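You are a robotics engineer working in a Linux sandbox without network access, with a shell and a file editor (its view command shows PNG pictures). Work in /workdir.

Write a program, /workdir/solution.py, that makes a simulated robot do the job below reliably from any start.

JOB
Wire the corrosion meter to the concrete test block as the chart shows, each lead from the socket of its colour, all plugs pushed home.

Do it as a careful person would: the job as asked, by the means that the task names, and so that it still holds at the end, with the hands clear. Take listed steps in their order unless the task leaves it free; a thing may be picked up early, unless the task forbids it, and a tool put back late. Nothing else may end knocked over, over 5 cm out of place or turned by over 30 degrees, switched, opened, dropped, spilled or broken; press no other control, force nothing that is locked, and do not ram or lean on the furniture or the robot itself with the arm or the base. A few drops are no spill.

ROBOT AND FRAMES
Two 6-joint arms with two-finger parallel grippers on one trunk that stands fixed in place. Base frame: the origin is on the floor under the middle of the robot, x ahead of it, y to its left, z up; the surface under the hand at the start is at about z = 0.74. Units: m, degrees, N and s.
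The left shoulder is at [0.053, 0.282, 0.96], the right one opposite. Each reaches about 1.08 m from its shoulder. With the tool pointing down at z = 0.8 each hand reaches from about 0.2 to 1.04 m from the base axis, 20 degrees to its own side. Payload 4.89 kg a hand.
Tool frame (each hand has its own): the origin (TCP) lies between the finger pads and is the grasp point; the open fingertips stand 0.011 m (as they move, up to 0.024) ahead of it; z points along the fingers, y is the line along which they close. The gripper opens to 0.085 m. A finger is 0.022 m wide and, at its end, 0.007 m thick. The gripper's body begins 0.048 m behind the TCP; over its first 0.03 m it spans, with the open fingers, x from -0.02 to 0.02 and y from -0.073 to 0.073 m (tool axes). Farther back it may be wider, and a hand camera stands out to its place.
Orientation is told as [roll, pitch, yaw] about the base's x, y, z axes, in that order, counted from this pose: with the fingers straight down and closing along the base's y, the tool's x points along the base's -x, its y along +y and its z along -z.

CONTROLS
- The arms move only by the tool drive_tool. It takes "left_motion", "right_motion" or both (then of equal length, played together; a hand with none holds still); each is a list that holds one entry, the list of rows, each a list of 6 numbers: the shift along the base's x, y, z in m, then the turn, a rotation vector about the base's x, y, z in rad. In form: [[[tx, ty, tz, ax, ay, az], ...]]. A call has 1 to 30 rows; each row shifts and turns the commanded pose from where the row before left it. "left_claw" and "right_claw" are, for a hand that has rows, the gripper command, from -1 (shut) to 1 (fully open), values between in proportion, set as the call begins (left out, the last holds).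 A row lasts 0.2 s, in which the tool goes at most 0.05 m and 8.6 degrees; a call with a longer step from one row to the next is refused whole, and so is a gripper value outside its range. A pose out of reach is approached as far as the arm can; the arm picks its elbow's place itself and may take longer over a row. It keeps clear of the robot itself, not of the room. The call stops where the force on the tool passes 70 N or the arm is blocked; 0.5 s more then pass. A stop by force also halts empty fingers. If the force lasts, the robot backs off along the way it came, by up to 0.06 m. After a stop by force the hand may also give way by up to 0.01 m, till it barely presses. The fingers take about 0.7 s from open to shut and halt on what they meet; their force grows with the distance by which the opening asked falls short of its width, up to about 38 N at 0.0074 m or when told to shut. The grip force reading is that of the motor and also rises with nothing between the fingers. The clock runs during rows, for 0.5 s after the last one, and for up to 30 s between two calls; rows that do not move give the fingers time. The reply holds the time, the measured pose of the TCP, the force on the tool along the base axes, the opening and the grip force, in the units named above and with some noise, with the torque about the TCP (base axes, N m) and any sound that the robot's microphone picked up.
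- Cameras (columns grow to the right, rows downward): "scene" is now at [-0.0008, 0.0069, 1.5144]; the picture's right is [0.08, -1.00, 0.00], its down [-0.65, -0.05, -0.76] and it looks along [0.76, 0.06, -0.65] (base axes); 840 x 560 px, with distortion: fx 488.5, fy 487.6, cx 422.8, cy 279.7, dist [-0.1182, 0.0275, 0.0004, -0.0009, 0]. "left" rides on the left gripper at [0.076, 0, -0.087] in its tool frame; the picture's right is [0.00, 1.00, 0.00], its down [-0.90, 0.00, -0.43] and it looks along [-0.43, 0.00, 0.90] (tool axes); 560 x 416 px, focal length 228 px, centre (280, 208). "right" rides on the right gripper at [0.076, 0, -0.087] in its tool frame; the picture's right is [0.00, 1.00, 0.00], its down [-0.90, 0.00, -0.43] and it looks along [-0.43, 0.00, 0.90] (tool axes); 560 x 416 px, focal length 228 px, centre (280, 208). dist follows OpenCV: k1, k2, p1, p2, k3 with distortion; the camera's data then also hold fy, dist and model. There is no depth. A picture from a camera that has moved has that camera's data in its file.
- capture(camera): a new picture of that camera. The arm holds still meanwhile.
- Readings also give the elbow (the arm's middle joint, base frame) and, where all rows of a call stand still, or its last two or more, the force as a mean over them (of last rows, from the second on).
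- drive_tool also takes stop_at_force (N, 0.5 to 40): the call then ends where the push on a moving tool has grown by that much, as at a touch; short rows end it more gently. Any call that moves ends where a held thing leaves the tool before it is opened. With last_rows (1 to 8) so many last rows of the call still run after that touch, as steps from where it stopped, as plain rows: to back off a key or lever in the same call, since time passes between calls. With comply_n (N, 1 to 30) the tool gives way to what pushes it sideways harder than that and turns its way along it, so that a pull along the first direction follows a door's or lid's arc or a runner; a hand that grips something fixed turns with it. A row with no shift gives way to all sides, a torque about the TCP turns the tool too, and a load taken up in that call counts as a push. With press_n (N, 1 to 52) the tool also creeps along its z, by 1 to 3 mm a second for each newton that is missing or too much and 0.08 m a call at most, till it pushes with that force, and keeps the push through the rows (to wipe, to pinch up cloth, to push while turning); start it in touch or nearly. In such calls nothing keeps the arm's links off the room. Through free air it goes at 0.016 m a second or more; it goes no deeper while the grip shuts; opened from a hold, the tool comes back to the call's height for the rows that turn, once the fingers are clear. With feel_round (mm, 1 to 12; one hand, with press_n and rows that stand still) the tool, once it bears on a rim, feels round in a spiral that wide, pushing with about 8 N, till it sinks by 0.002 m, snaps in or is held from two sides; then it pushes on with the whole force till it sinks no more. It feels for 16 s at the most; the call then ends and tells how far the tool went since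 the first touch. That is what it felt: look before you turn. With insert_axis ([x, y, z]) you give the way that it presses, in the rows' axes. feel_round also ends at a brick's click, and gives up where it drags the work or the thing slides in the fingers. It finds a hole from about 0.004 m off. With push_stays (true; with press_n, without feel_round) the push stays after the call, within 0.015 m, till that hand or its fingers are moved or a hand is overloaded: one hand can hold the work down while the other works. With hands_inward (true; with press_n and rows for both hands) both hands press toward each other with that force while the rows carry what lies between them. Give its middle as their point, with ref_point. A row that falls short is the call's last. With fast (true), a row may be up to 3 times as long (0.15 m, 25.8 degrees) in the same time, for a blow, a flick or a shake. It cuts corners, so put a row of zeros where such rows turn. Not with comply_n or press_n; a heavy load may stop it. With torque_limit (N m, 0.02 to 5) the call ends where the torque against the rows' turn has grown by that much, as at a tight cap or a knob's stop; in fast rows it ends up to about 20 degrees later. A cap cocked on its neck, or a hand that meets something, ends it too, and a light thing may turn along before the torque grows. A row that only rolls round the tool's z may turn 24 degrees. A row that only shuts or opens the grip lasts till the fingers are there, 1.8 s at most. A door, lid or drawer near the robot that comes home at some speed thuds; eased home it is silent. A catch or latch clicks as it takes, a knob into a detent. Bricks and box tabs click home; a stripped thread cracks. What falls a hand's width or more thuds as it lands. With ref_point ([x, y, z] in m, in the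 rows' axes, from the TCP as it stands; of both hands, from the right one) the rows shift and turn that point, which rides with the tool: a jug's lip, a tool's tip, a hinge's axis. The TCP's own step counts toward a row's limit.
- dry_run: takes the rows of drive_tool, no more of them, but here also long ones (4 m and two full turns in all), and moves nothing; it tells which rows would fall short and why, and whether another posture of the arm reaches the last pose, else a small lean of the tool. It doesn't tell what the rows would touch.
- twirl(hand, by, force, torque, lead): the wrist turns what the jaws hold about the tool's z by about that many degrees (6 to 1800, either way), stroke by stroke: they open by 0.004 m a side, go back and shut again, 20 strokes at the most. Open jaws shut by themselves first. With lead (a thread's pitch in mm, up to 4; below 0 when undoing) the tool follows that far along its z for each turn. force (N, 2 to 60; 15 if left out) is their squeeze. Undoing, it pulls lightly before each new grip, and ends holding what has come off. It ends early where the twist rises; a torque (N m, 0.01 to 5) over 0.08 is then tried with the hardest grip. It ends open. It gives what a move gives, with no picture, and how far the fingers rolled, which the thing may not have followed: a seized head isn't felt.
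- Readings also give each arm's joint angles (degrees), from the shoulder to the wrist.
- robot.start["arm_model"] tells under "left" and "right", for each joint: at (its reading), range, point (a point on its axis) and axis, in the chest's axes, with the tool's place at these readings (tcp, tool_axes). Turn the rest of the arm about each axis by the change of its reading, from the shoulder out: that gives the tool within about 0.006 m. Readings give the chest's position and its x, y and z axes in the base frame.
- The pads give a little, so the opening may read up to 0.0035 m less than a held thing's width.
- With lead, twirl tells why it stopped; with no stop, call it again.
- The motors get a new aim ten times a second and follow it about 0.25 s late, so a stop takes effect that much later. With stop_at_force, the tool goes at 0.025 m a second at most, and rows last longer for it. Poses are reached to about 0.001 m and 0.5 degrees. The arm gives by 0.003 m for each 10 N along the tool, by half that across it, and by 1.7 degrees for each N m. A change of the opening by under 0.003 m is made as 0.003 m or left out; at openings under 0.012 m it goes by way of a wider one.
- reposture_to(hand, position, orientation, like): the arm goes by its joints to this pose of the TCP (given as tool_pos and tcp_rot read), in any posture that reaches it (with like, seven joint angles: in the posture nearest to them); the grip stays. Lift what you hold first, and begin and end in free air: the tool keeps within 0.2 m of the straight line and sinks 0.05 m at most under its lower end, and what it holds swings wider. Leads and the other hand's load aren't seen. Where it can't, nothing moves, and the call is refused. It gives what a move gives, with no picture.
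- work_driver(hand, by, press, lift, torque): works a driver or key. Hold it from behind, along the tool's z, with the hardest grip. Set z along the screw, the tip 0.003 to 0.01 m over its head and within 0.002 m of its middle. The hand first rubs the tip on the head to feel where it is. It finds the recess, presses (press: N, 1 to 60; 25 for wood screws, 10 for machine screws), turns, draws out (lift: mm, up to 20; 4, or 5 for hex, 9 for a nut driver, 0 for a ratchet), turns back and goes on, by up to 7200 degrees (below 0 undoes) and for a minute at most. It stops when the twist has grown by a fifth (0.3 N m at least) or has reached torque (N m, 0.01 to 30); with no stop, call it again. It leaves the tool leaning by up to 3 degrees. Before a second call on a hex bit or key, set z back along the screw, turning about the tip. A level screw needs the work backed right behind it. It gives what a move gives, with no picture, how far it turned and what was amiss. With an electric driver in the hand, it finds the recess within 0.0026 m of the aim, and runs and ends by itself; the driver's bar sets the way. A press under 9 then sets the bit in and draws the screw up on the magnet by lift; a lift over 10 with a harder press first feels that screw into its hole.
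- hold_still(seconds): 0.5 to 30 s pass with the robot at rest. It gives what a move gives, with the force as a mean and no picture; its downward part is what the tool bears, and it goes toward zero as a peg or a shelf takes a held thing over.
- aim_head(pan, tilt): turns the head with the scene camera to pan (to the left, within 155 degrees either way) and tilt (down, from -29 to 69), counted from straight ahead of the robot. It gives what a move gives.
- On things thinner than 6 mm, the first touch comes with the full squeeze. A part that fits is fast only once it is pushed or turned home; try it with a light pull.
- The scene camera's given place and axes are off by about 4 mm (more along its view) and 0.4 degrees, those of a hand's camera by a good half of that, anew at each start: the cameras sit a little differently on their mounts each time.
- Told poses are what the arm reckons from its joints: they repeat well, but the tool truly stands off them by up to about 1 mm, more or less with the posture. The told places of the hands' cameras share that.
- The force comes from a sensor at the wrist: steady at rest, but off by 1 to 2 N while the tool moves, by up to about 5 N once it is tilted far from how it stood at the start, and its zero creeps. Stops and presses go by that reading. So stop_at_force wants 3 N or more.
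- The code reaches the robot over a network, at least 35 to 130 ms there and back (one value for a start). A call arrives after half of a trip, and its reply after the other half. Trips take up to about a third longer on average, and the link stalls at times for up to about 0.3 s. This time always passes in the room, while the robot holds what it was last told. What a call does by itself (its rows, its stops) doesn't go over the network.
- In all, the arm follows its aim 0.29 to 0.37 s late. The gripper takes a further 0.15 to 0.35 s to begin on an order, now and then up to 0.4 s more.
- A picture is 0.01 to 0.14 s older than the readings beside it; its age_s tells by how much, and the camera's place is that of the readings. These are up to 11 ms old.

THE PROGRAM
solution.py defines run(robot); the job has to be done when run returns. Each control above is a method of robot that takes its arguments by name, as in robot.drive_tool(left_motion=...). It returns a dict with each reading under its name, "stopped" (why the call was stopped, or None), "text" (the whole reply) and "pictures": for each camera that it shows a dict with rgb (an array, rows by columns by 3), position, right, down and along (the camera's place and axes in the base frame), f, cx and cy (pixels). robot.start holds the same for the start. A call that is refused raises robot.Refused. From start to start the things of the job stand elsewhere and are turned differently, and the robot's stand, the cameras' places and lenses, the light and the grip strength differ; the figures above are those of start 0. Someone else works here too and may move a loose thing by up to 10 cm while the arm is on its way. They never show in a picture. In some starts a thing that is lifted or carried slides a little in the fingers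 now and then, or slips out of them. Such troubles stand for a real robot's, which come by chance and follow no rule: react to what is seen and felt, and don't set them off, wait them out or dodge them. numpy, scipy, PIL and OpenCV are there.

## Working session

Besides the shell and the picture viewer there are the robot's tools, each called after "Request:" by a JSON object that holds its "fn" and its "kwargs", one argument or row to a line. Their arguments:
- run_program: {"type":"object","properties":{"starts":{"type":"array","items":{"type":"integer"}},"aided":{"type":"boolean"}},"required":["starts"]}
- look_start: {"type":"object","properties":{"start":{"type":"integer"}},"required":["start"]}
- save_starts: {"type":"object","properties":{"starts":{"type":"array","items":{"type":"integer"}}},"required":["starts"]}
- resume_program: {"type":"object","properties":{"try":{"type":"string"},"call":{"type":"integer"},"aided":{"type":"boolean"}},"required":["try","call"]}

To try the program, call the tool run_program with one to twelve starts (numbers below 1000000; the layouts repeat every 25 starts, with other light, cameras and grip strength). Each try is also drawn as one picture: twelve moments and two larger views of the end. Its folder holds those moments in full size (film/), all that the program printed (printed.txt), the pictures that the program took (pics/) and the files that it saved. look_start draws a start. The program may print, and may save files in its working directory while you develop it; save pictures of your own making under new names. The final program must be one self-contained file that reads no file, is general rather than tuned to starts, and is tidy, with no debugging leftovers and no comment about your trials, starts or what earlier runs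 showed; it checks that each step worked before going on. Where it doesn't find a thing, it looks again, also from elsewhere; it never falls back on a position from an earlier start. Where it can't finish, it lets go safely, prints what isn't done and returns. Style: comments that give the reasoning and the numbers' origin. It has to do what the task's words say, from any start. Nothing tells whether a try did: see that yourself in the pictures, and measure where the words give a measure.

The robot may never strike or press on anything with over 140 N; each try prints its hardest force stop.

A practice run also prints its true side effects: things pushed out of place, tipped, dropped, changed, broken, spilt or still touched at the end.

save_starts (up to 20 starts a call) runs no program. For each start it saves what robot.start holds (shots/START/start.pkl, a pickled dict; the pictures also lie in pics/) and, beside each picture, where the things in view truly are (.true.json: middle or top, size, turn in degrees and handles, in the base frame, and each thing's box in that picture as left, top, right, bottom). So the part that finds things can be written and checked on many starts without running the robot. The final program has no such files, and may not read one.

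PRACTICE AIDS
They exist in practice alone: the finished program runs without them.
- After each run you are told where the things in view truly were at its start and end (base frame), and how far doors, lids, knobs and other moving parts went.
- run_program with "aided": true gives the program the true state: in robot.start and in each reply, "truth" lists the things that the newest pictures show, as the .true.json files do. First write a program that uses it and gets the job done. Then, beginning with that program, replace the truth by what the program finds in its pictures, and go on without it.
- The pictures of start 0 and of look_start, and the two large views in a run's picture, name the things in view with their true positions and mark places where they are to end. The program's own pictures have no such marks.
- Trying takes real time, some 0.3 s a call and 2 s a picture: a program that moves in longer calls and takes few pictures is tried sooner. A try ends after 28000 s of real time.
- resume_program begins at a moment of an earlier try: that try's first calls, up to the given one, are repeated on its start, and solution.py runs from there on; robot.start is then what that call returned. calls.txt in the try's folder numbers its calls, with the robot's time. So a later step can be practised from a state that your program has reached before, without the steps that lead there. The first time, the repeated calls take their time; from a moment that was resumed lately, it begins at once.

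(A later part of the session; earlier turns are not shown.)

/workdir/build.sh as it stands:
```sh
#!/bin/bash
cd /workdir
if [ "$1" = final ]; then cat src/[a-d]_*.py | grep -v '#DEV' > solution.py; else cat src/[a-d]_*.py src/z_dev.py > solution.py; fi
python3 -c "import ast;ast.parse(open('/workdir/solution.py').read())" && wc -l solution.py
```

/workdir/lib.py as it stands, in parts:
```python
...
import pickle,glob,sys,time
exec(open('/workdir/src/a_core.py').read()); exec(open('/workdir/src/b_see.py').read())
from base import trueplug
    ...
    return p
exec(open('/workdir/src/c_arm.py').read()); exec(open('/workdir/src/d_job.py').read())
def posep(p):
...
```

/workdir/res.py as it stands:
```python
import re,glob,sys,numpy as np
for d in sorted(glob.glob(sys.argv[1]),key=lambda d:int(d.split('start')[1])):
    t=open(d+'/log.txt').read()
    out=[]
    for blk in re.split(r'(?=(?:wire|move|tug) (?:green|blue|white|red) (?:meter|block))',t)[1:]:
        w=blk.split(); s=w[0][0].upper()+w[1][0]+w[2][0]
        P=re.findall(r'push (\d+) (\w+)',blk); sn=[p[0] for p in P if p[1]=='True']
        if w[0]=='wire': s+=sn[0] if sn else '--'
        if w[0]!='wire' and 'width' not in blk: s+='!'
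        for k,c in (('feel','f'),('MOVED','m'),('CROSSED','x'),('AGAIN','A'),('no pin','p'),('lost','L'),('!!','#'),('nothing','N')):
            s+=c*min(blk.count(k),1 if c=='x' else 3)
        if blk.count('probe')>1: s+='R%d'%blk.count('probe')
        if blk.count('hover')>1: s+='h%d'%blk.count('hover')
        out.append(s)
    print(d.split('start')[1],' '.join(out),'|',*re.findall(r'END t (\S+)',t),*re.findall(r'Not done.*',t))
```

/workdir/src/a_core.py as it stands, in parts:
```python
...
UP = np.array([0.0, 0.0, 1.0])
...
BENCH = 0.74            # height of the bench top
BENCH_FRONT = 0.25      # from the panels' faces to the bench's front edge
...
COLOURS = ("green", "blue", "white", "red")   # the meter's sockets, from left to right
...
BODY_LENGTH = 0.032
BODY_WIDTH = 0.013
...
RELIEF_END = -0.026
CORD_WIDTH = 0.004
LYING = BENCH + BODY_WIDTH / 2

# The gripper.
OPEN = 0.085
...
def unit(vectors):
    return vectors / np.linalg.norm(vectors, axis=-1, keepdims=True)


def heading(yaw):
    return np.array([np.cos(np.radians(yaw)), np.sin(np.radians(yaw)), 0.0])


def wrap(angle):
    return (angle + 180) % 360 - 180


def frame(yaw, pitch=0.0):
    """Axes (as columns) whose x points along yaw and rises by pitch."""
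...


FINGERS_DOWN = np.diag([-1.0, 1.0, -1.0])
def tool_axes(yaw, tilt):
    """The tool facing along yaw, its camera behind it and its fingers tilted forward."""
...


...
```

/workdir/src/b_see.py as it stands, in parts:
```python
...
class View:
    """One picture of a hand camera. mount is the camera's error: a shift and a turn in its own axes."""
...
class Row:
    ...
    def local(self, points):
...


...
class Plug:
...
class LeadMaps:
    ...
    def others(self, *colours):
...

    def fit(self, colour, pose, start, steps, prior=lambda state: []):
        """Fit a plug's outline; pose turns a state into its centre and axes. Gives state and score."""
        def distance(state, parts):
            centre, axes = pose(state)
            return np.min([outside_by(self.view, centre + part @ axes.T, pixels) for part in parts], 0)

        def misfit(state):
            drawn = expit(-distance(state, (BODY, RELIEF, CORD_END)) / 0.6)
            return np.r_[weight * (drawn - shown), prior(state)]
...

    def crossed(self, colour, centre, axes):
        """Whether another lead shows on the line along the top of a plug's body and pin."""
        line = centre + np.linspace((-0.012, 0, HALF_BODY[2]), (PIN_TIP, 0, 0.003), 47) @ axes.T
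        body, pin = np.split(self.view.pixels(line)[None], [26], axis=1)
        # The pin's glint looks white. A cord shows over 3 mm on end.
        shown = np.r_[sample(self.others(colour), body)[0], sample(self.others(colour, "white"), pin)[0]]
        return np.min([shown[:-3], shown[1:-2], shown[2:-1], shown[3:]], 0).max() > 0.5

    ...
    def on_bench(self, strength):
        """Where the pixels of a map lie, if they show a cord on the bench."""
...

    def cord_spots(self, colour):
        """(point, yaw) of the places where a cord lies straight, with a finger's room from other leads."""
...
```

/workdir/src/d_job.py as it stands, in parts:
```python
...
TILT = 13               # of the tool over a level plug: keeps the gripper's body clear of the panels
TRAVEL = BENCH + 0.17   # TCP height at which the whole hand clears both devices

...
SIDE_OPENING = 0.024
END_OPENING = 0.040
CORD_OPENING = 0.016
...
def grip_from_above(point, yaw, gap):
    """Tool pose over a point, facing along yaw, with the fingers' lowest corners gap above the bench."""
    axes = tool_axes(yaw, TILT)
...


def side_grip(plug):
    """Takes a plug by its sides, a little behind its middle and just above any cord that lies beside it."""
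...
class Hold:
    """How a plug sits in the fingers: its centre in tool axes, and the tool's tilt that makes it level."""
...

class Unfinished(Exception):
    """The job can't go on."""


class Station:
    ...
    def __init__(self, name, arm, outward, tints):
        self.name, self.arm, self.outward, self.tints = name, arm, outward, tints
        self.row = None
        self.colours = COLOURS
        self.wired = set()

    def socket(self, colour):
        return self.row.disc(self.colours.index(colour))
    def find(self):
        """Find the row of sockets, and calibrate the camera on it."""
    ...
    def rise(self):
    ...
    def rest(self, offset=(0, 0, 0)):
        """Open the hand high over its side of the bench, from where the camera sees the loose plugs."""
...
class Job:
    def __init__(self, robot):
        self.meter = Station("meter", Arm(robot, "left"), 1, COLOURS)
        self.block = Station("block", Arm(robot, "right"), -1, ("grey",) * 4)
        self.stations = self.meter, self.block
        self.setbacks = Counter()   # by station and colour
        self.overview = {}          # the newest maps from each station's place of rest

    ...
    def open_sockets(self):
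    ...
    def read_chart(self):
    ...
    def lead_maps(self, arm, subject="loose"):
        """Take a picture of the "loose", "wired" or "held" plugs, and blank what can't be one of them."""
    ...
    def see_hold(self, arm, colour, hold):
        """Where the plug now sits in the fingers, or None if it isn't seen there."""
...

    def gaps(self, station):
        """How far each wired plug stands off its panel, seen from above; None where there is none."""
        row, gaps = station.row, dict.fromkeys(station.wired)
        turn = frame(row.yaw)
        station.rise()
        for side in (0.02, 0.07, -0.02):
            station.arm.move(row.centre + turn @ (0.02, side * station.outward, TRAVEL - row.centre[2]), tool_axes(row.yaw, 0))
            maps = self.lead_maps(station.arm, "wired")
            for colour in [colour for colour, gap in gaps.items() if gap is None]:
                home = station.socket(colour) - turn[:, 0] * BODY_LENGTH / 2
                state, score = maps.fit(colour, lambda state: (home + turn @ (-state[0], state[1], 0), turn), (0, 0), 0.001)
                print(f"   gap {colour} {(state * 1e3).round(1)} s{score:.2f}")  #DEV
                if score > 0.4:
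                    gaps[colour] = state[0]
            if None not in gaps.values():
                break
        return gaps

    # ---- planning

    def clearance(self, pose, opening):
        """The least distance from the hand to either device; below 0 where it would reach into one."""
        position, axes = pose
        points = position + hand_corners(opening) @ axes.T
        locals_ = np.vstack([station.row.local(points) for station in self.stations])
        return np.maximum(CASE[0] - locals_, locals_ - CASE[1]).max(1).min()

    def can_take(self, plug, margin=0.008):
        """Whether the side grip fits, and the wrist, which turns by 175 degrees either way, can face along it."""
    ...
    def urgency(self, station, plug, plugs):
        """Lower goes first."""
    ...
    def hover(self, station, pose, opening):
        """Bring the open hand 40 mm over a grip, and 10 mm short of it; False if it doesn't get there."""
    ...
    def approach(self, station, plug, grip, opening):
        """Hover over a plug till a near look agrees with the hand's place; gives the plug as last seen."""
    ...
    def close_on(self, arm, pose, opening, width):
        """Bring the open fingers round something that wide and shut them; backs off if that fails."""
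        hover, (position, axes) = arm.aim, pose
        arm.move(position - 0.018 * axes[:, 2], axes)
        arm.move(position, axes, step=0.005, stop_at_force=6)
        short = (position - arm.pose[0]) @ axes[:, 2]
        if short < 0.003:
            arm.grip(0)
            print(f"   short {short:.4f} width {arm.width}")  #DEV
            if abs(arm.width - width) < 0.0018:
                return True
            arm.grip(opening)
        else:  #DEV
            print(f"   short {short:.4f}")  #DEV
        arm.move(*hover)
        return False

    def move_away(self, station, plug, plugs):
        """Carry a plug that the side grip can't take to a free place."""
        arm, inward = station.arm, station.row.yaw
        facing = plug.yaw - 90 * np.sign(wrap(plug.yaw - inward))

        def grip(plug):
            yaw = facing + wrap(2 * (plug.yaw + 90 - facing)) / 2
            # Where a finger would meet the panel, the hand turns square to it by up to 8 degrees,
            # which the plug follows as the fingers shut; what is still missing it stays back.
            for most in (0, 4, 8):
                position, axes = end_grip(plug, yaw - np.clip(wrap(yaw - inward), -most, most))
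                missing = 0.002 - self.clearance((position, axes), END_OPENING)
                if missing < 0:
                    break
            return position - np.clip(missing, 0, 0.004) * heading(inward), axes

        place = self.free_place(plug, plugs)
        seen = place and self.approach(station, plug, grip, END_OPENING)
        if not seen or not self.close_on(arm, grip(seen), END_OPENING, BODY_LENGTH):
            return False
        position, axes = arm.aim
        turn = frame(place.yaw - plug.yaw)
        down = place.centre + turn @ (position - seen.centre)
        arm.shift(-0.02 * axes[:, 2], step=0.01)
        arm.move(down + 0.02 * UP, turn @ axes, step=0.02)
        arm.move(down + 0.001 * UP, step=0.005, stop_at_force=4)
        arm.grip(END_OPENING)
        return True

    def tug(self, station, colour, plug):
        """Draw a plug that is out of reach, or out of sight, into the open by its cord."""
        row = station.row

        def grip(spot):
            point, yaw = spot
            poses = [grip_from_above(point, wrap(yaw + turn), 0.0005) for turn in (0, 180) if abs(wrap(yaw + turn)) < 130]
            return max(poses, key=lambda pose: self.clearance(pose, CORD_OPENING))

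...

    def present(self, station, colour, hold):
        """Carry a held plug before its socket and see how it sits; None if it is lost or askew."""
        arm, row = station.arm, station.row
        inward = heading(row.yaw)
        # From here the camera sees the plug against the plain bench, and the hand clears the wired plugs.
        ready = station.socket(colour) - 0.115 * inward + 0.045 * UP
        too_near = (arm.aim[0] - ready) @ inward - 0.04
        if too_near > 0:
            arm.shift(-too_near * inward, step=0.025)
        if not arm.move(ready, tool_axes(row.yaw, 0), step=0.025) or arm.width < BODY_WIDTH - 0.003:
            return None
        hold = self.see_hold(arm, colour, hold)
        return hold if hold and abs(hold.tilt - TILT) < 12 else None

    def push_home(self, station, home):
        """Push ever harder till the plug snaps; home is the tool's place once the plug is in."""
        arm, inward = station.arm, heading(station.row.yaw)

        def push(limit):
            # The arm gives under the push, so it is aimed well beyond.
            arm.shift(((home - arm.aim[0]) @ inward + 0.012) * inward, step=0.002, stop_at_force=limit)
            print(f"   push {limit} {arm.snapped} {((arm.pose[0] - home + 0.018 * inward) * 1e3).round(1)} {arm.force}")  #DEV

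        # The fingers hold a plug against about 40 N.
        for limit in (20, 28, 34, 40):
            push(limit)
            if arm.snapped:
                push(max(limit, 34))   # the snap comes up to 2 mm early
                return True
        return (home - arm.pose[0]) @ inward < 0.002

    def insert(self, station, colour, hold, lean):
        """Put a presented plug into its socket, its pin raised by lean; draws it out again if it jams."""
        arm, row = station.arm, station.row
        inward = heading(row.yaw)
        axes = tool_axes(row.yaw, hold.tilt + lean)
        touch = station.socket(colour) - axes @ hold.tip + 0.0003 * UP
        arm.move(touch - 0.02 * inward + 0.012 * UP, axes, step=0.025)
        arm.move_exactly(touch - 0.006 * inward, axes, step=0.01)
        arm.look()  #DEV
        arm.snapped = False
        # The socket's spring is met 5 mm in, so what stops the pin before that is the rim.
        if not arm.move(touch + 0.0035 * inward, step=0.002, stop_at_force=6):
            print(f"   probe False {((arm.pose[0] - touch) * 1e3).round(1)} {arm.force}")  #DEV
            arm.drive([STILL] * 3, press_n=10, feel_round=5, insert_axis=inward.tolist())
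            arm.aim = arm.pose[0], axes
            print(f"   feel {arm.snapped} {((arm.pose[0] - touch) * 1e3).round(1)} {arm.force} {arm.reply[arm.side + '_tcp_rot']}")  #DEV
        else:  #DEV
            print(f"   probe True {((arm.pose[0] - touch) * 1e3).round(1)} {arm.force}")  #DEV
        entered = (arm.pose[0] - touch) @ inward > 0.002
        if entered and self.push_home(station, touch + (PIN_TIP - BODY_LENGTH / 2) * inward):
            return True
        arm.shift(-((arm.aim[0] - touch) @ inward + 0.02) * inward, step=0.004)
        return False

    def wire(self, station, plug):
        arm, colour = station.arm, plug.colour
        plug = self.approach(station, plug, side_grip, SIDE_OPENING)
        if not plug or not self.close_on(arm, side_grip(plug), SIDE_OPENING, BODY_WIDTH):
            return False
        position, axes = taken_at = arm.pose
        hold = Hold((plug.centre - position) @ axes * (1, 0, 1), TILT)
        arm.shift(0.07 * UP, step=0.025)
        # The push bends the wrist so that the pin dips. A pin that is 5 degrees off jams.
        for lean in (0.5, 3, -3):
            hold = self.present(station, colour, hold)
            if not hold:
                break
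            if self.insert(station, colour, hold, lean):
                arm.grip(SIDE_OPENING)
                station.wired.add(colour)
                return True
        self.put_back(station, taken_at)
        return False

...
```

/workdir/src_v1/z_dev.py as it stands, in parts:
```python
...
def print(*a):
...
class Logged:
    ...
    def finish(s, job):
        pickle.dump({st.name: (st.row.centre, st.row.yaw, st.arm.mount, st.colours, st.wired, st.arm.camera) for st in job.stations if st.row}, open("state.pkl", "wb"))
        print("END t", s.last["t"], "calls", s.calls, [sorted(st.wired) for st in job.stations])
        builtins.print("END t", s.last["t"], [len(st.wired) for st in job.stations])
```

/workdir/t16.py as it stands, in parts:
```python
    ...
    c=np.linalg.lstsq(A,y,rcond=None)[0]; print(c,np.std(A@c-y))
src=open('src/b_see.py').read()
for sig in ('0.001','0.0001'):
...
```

```bash
cd /workdir && cp -r src src_v2 && cat > src/c_arm.py <<'E'
# ---------------------------------------------------------------- arms

STILL = [0.0] * 6
TURN_LEVER = 0.29       # weighs a turn against a shift: 8 degrees count as 0.04 m, each 80 to 93 % of a row's limit
SNAG = 8                # dragging a free lead takes under 3 N, and the force reading is off by up to 2 N


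class Arm:
    """One arm with its gripper and camera. Rows are steps from the commanded pose, which aim follows."""

    def __init__(self, robot, side):
        self.robot, self.side, self.reply = robot, side, robot.start
        self.aim = position, axes = self.pose
        self.camera = (robot.start["pictures"][side]["position"] - position) @ axes
        self.mount = np.zeros(6)
        self.snapped = False

    @property
    def pose(self):
        turn = Rotation.from_euler("xyz", self.reply[f"{self.side}_tcp_rot"], degrees=True)
        return np.array(self.reply[f"{self.side}_tool_pos"]), turn.as_matrix() @ FINGERS_DOWN

    @property
    def width(self):
        return self.reply[f"{self.side}_width"]

    @property
    def force(self):
        return np.array(self.reply[f"{self.side}_wrist_force"])

    def holds(self, width):
        """Whether the fingers stand that far apart; a cord caught beside a plug adds 2 mm or more."""
        return abs(self.width - width) < 0.0018

    def at(self, position, axes, distance, angle):
        reached, reached_axes = self.pose
        turn = Rotation.from_matrix(axes @ reached_axes.T).magnitude()
        return np.linalg.norm(reached - position) < distance and np.degrees(turn) < angle

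    def drive(self, rows, opening=None, **options):
        if opening is not None:
            options[f"{self.side}_claw"] = 2 * min(opening / OPEN, 1) - 1
        self.reply = self.robot.drive_tool(**{f"{self.side}_motion": [rows]}, **options)
        self.snapped |= "heard: snap" in self.reply["text"]

    def grip(self, opening):
        self.drive([STILL], opening)

    def way_to(self, position, axes):
        """The shift and the turn from the aim to a pose, both in m."""
        turn = Rotation.from_matrix(axes @ self.aim[1].T).as_rotvec()
        return np.array([position - self.aim[0], TURN_LEVER * turn])

    def move(self, position, axes=None, step=0.04, **options):
        """Go straight to a pose; False if the arm was stopped or fell short."""
        start, start_axes = self.aim
        axes = start_axes if axes is None else axes
        way = self.way_to(position, axes)
        shift, turn = way[0], way[1] / TURN_LEVER
        # A call has 30 rows at most, and the last one lets the arm settle.
        count = int(np.clip(np.ceil(np.linalg.norm(way, axis=1).max() / step), 1, 29))
        self.drive([(np.r_[shift, turn] / count).tolist()] * count + [STILL], **options)
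        stopped = self.reply["stopped"] or ""
        if "lies on the row's line" in stopped and way.any():
            # After a touch the commanded pose lies on the same line, as far along as the tool got.
            share = np.clip(np.vdot(self.way_to(*self.pose), way) / np.vdot(way, way), 0, 1)
            self.aim = start + share * shift, Rotation.from_rotvec(share * turn).as_matrix() @ start_axes
            return False
        arrived = not stopped and "out of reach" not in self.reply["text"] and self.at(position, axes, 0.006, 5)
        # A touch also turns the commanded pose by as much as the wrist gave. That shows once the
        # load is off, as the arm then stands within 1 mm and 0.5 degrees of it.
        drifted = np.linalg.norm(self.force) < 3 and not self.at(position, axes, 0.0015, 0.6)
        self.aim = (position, axes) if arrived and not drifted else self.pose
        return arrived

    def shift(self, by, **options):
        return self.move(self.aim[0] + by, **options)

    def carry(self, position, axes=None):
        """Move a held lead; stops as soon as it, or a cord caught with it, pulls."""
        return self.move(position, axes, step=0.015, stop_at_force=SNAG)

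    def move_exactly(self, position, axes, **options):
        """Move, then take out what is left between the commanded and the measured pose."""
        if self.move(position, axes, **options) and not self.at(position, axes, 0.0005, 0.4):
            self.aim = self.pose
            self.move(position, axes)

    def look(self):
        picture = self.robot.capture(camera=self.side)["pictures"][self.side]
        # The camera's told place and the tool's differ by up to 1 mm with the posture. Reckoned
        # from the tool, whatever is seen lies in the same frame as the hand that is to reach it.
        position, axes = self.pose
        return View({**picture, "position": position + axes @ self.camera}, self.mount)


E
python3 - <<'E'
import re,glob,numpy as np
# pose error of plain moves right at the start (no drift yet): survey/rest poses and rotation values
for d in sorted(glob.glob('/workdir/runs/011*'))[:8]:
    L=open(d+'/detail.txt').read().split('\n')
    F=[]
    for i,l in enumerate(L):
        m=re.match(r"(\d+) (\w) \S+ (\{.*?\}) \[(.*?)\] \[(.*?)\] \[(.*?)\] (\S+)",l)
        if m and not 0.011<float(m[7])<0.015 and 'stop_at' not in m[3]: F.append((round(np.linalg.norm(eval(m[6])),1),m[1],m[7]))
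    print(d[-8:],sorted(F)[-5:], np.median([f[0] for f in F]))
E
```

```text
_start11 [(np.float64(2.6), '3', '0.0851'), (np.float64(2.7), '181', '0.0244'), (np.float64(2.8), '305', '0.002'), (np.float64(2.9), '19', '0.0851'), (np.float64(3.2), '17', '0.0851')] 1.3
_start14 [(np.float64(3.1), '19', '0.0851'), (np.float64(3.2), '17', '0.0851'), (np.float64(3.5), '254', '0.0244'), (np.float64(4.8), '54', '0.0323'), (np.float64(7.0), '242', '0.0024')] 0.9
_start15 [(np.float64(1.7), '21', '0.0851'), (np.float64(1.8), '29', '0.0851'), (np.float64(1.8), '3', '0.0851'), (np.float64(1.8), '7', '0.0851'), (np.float64(2.9), '5', '0.0851')] 0.8
_start17 [(np.float64(2.4), '49', '0.0405'), (np.float64(2.6), '5', '0.0851'), (np.float64(2.6), '56', '0.032'), (np.float64(2.9), '21', '0.0851'), (np.float64(3.0), '19', '0.0851')] 1.0
_start19 [(np.float64(2.5), '40', '0.0318'), (np.float64(2.6), '7', '0.0851'), (np.float64(2.9), '19', '0.0851'), (np.float64(3.0), '54', '0.0318'), (np.float64(3.1), '5', '0.0851')] 1.0
1_start2 [(np.float64(1.8), '254', '0.0237'), (np.float64(1.8), '271', '0.0239'), (np.float64(1.9), '201', '0.0239'), (np.float64(2.0), '40', '0.032'), (np.float64(2.3), '202', '0.0239')] 0.8
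_start20 [(np.float64(2.9), '5', '0.0853'), (np.float64(3.0), '19', '0.0853'), (np.float64(3.4), '29', '0.0853'), (np.float64(3.4), '7', '0.0853'), (np.float64(3.8), '17', '0.0853')] 1.0
1_start3 [(np.float64(3.1), '56', '0.0319'), (np.float64(3.1), '87', '0.0408'), (np.float64(3.7), '5', '0.0852'), (np.float64(4.0), '3', '0.0852'), (np.float64(4.7), '54', '0.0319')] 0.9
```

```bash
cd /workdir && sed -i 's/np.linalg.norm(self.force) < 3 and/np.linalg.norm(self.force) < 5 and/' src/c_arm.py && python3 - <<'E'
s=open('src/d_job.py').read()
def rep(a,b,n=1):
    global s
    assert s.count(a)>=1,a
    assert n!=1 or s.count(a)==1,a
    s=s.replace(a,b)
def between(a,b,new):
    global s
    i=s.index(a); j=s.index(b,i) if b else len(s)
    s=s[:i]+new+s[j:]

rep('''        self.colours = COLOURS
        self.wired = set()
''','''        self.colours = COLOURS
        self.pushed = Counter()   # how often each colour's plug was pushed in
        self.wired = {}           # for each plug last seen in its socket, how far it stood off the panel
''')

between('    def gaps(self, station):','    # ---- planning','''    def see_wired(self, station):
        """Note which of the pushed plugs sit in their sockets, and how far each stands off the panel."""
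        row, turn = station.row, frame(station.row.yaw)
        station.wired = {}
        station.rise()
        # From here the camera, which trails the fingers, looks straight down along the panel.
        for side in (0.02, 0.07, -0.02):
            above = 0.02, side * station.outward, TRAVEL - row.centre[2]
            station.arm.move(row.centre + turn @ above, tool_axes(row.yaw, 0))
            maps = self.lead_maps(station.arm, "wired")
            for colour in station.pushed.keys() - station.wired.keys():
                home = station.socket(colour) - turn[:, 0] * BODY_LENGTH / 2
                state, score = maps.fit(colour, lambda s: (home + turn @ (-s[0], s[1], 0), turn), (0, 0), 0.001)
                print(f"   gap {colour} {(state * 1e3).round(1)} s{score:.2f}")  #DEV
                if score > 0.4:
                    station.wired[colour] = state[0]
            if len(station.wired) == len(station.pushed):
                return

''')

rep('''            if abs(arm.width - width) < 0.0018:
''','''            if arm.holds(width):
''')
rep('''        arm.shift(-0.02 * axes[:, 2], step=0.01)
        arm.move(down + 0.02 * UP, turn @ axes, step=0.02)
        arm.move(down + 0.001 * UP, step=0.005, stop_at_force=4)
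        arm.grip(END_OPENING)
        return True
''','''        carried = arm.carry(position - 0.02 * axes[:, 2]) and arm.carry(down + 0.02 * UP, turn @ axes)
        arm.move(np.r_[arm.aim[0][:2], down[2] + 0.001], step=0.005, stop_at_force=4)
        arm.grip(END_OPENING)
        return carried
''')

between('    def tug(self','    def present(','''    def take_cord(self, colour, end):
        """Grip a lead by its cord, as near to that end as there is room; gives the arm and the place."""
        row = self.meter.row

        def grip(spot):
            point, yaw = spot
            yaws = [facing for facing in (wrap(yaw), wrap(yaw + 180)) if abs(facing) < 130]
            poses = [grip_from_above(point, facing, 0.0005) for facing in yaws]
            return max(poses, key=lambda pose: self.clearance(pose, CORD_OPENING))

        # For about 0.16 m from a wired plug the cord hangs in the air, where it can't be ranged.
        anchors = [station.socket(colour) for station in self.stations if colour in station.wired]
        spots = [spot for maps in self.overview.values() for spot in maps.cord_spots(colour)
                 if self.clearance(grip(spot), CORD_OPENING) > 0.012 and row.local(spot[0])[0] > 0.015 - BENCH_FRONT
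                 and distance(spot[0], end) > 0.05 and all(distance(spot[0], anchor) > 0.16 for anchor in anchors)]
        for _ in range(3):
            if not spots:
                break
            spot = min(spots, key=lambda other: distance(other[0], end))
            print(f"   spot {spot[0].round(3)} {spot[1]:.0f} end {end.round(3)} of {len(spots)}")  #DEV
            spots = [other for other in spots if distance(other[0], spot[0]) > 0.04]
            station = min(self.stations, key=lambda other: abs(other.row.centre[1] - spot[0][1]))
            position, axes = grip(spot)
            if not self.hover(station, (position, axes), CORD_OPENING):
                continue
            # Only a cord that lies on the bench shows at the same place from here too.
            near = [point for point, _ in self.lead_maps(station.arm).cord_spots(colour)]
            point = min(near, key=lambda other: distance(other, spot[0]), default=None)
            if near and distance(point, spot[0]) < 0.02:
                if self.close_on(station.arm, (position + point - spot[0], axes), CORD_OPENING, SQUEEZED_CORD):
                    return station.arm, point
        return None, None

    def tug(self, station, colour, plug=None):
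        """Draw a plug that is out of reach, or out of sight, into the open by its cord."""
        row = station.row
        if plug:
            end = plug.centre
        else:
            cord = np.vstack([maps.on_bench(maps.maps[colour]) for maps in self.overview.values()] + [row.centre])
            end = cord[(cord[:, 1] * station.outward).argmax()]
        arm, point = self.take_cord(colour, end)
        if not arm:
            return
        # Drawn on by as far as the plug is away, the cord leaves the plug on this clear spot.
        target = row.local(point + unit(point - end) * np.clip(distance(point, end), 0.07, 0.15))
        target[0] = np.clip(target[0], 0.04 - BENCH_FRONT, -0.11)
        pull = (row.centre + frame(row.yaw) @ target - point) * (1, 1, 0)
        if arm.carry(arm.aim[0] + 0.012 * UP):
            arm.shift(pull, step=0.005, stop_at_force=5)
        arm.grip(CORD_OPENING)

''')

between('    def present(','    def push_home(','''    def back_off(self, station, depth):
        """Bring a held plug straight back till the tool is that far before the panel."""
        excess = station.row.local(station.arm.aim[0])[0] + depth
        return excess < 0 or station.arm.carry(station.arm.aim[0] - excess * heading(station.row.yaw))

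    def present(self, station, colour, hold):
        """Carry a held plug before its socket and see how it sits; None if it is snagged, lost or askew."""
        arm, row = station.arm, station.row
        # From here the camera sees the plug against the plain bench, and the hand clears the wired plugs.
        ready = station.socket(colour) - 0.115 * heading(row.yaw) + 0.045 * UP
        if not (self.back_off(station, 0.075) and arm.carry(ready, tool_axes(row.yaw, 0)) and arm.holds(BODY_WIDTH)):
            print(f"   SNAG {arm.force} {arm.width}")  #DEV
            return None
        hold = self.see_hold(arm, colour, hold)
        return hold if hold and abs(hold.tilt - TILT) < 12 else None

''')

rep('''        arm.move(touch - 0.02 * inward + 0.012 * UP, axes, step=0.025)
        arm.move_exactly(touch - 0.006 * inward, axes, step=0.01)
        arm.look()  #DEV
''','''        if not arm.carry(touch - 0.02 * inward + 0.012 * UP, axes):
            print(f"   SNAG {arm.force} {arm.width}")  #DEV
            return False
        arm.move_exactly(touch - 0.006 * inward, axes, step=0.01)
        arm.look()  #DEV
        if not arm.holds(BODY_WIDTH):
            return False
''')

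between('    def wire(self',None,'''    def plug_in(self, station, colour, hold):
        # The push bends the wrist so that the pin dips. A pin that is 5 degrees off jams.
        for lean in (0.5, 3, -3):
            hold = self.present(station, colour, hold)
            if not hold:
                return False
            if self.insert(station, colour, hold, lean):
                return True
        return False

    def put_back(self, station, pose):
        """Lay a held plug down where it was taken, which is known to be free."""
        arm, (position, axes) = station.arm, pose
        if arm.width > BODY_WIDTH / 2:
            self.back_off(station, 0.1)
            arm.carry(position + LIFT * UP, axes)
            arm.move(np.r_[arm.aim[0][:2], position[2]], step=0.005, stop_at_force=4)

    def wire(self, station, plug):
        """Take a plug from the bench and push it into its socket; True once it is seen there."""
        arm, colour = station.arm, plug.colour
        plug = self.approach(station, plug, side_grip, SIDE_OPENING)
        if not plug or not self.close_on(arm, side_grip(plug), SIDE_OPENING, BODY_WIDTH):
            return False
        position, axes = taken_at = arm.pose
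        # The shut fingers have centred the plug, which still lies level.
        tilt = np.degrees(np.arcsin(axes[:, 2] @ heading(plug.yaw)))
        hold = Hold((plug.centre - position) @ axes * (1, 0, 1), tilt)
        pushed = False
        try:
            pushed = arm.carry(position + LIFT * UP) and self.plug_in(station, colour, hold)
        finally:
            if not pushed:
                self.put_back(station, taken_at)
            arm.grip(SIDE_OPENING)
        if pushed:
            station.pushed[colour] += 1
            self.check(station)
        return colour in station.wired

    def push_again(self, station, colour):
        arm, row, gap = station.arm, station.row, station.wired[colour]
        inward = heading(row.yaw)
        centre = station.socket(colour) - (BODY_LENGTH / 2 + gap) * inward
        position, axes = side_grip(Plug(colour, centre, row.yaw))
        position += (centre[2] - LYING) * UP
        station.pushed[colour] += 1
        pose = position, axes
        if self.hover(station, pose, SIDE_OPENING) and self.close_on(arm, pose, SIDE_OPENING, BODY_WIDTH):
            arm.snapped = False
            self.push_home(station, position + gap * inward)
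            arm.grip(SIDE_OPENING)

    def check(self, station):
        """Look the plugs over, and push on any that stands off its panel, three times in all at most."""
        while True:
            self.see_wired(station)
            proud = [colour for colour, gap in station.wired.items() if gap > HOME_GAP and station.pushed[colour] < 3]
            if not proud:
                return
            print(f"   AGAIN {proud[0]}")  #DEV
            self.push_again(station, proud[0])

    # ---- the whole job

    def handle(self, tasks):
        """Do the next thing for the most urgent of the loose plugs."""
        plugs = [plug for _, plug in tasks]
        station, plug = min(tasks, key=lambda task: self.urgency(*task, plugs))
        end = station, plug.colour
        way = "tug" if self.stuck[end] >= (1 if plug.crossed else 2) else "wire" if self.can_take(plug) else "move"  #DEV
        print(f"{way} {plug.colour} {station.name} {plug.centre[:2].round(3)} {plug.yaw:.0f} s{plug.score:.2f} {'CROSSED' if plug.crossed else ''} of {len(tasks)}")  #DEV
        # Where the fingers can't get a clean hold, the plug is first drawn to another place.
        if self.stuck[end] >= (1 if plug.crossed else 2):
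            self.stuck[end] = 0
            self.tug(station, plug.colour, plug)
        elif not (self.wire(station, plug) if self.can_take(plug) else self.move_away(station, plug, plugs)):
            self.stuck[end] += 1
            self.setbacks[end] += 1

    def do(self):
        for station in (self.block, self.meter):
            station.find()
            station.rest()
        self.read_chart()
        for _ in range(ROUNDS):
            # The bench is looked over anew before each step, since moving one lead shifts others.
            tasks = next(filter(None, map(self.survey, VIEWPOINTS)), None)
            if tasks:
                self.handle(tasks)
            else:
                print("nothing seen")  #DEV
                end = min(self.open_sockets(), key=lambda end: self.setbacks[end])
                self.setbacks[end] += 1
                self.tug(*end)
            for station in self.stations:
                station.rest()
            # Work on the later leads may have pulled at the earlier ones, or a cord may have hidden a plug.
            if not tasks or not self.open_sockets():
                for station in self.stations:
                    if station.pushed:
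                        self.check(station)
                        station.rest()
            if not self.open_sockets():
                return

    def leave(self):
        """Open the fingers where they are, then take both hands back from the work."""
        for station in self.stations:
            station.arm.grip(station.arm.width + 0.01)
            if station.row:
                station.rest((-0.1, 0, 0.08))

    def left_undone(self):
        undone = [f"the {colour} lead isn't plugged into the {station.name}" for station, colour in self.open_sockets()]
        return undone + [f"the {colour} plug stands {gap * 1000:.0f} mm off the {station.name}"
                         for station in self.stations for colour, gap in station.wired.items() if gap > HOME_GAP]


def run(robot):
    robot = Logged(robot)  #DEV
    job = Job(robot)
    try:
        job.do()
    except (Unfinished, robot.Refused) as reason:
        print("Stopped:", reason)
    finally:
        job.leave()
    undone = job.left_undone()
    print("Not done: " + "; ".join(undone) if undone else "All eight plugs are home.")
    robot.finish(job)  #DEV
''')
rep('''        self.setbacks = Counter()   # by station and colour
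''','''        self.setbacks = Counter()   # failed attempts, by station and colour
        self.stuck = Counter()      # the same, since that plug was last drawn elsewhere
''')
rep('''class Unfinished(Exception):''','''HOME_GAP = 0.0015       # between plug and panel: three times the error with which it is seen
ROUNDS = 48             # six steps for each plug; one that lies free takes a single step

# Shifts of the cameras from their places of rest: ahead, outward and up.
VIEWPOINTS = (0, 0, 0), (-0.04, -0.12, 0), (0.03, 0.08, -0.02)


class Unfinished(Exception):''')
rep('''TRAVEL = BENCH + 0.17 ''','''LIFT = 0.07             # takes a held plug over the wired ones and their cords
TRAVEL = BENCH + 0.17 ''')
rep('locals_','local',0)
open('src/d_job.py','w').write(s)

s=open('src/a_core.py').read()
rep('''def heading(yaw):''','''def distance(point, other):
    return np.linalg.norm(point - other, axis=-1)


def heading(yaw):''')
rep('''CORD_WIDTH = 0.004
''','''CORD_WIDTH = 0.004
SQUEEZED_CORD = 0.0025  # as the opening reads, since cord and pads give
''')
open('src/a_core.py','w').write(s)
s=open('src/b_see.py').read()
i=s.index('    def fit(self'); j=s.index('    def crossed(')
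s=s[:i]+s[i:j].replace('distance(','outside(')+s[j:]
open('src/b_see.py','w').write(s)
E
sed -i "s/st.colours, st.wired, st.arm.camera/st.colours, set(st.wired), st.arm.camera/" src/z_dev.py
sed -i "s/('nothing','N'))/('nothing','N'),('SNAG','S'))/" res.py
./build.sh; python3 -m pyflakes solution.py 2>/dev/null | head
```

```text
1200 solution.py
```

```bash
cd /workdir && sed -i 's/            arm.aim = arm.pose\[0\], axes/            arm.aim = arm.pose/' src/d_job.py && ./build.sh && df -h /workdir | tail -1 && du -sh runs
```

```text
1200 solution.py
/dev/vda        252G  3.5G   78G   5% /
2.0G	runs
```

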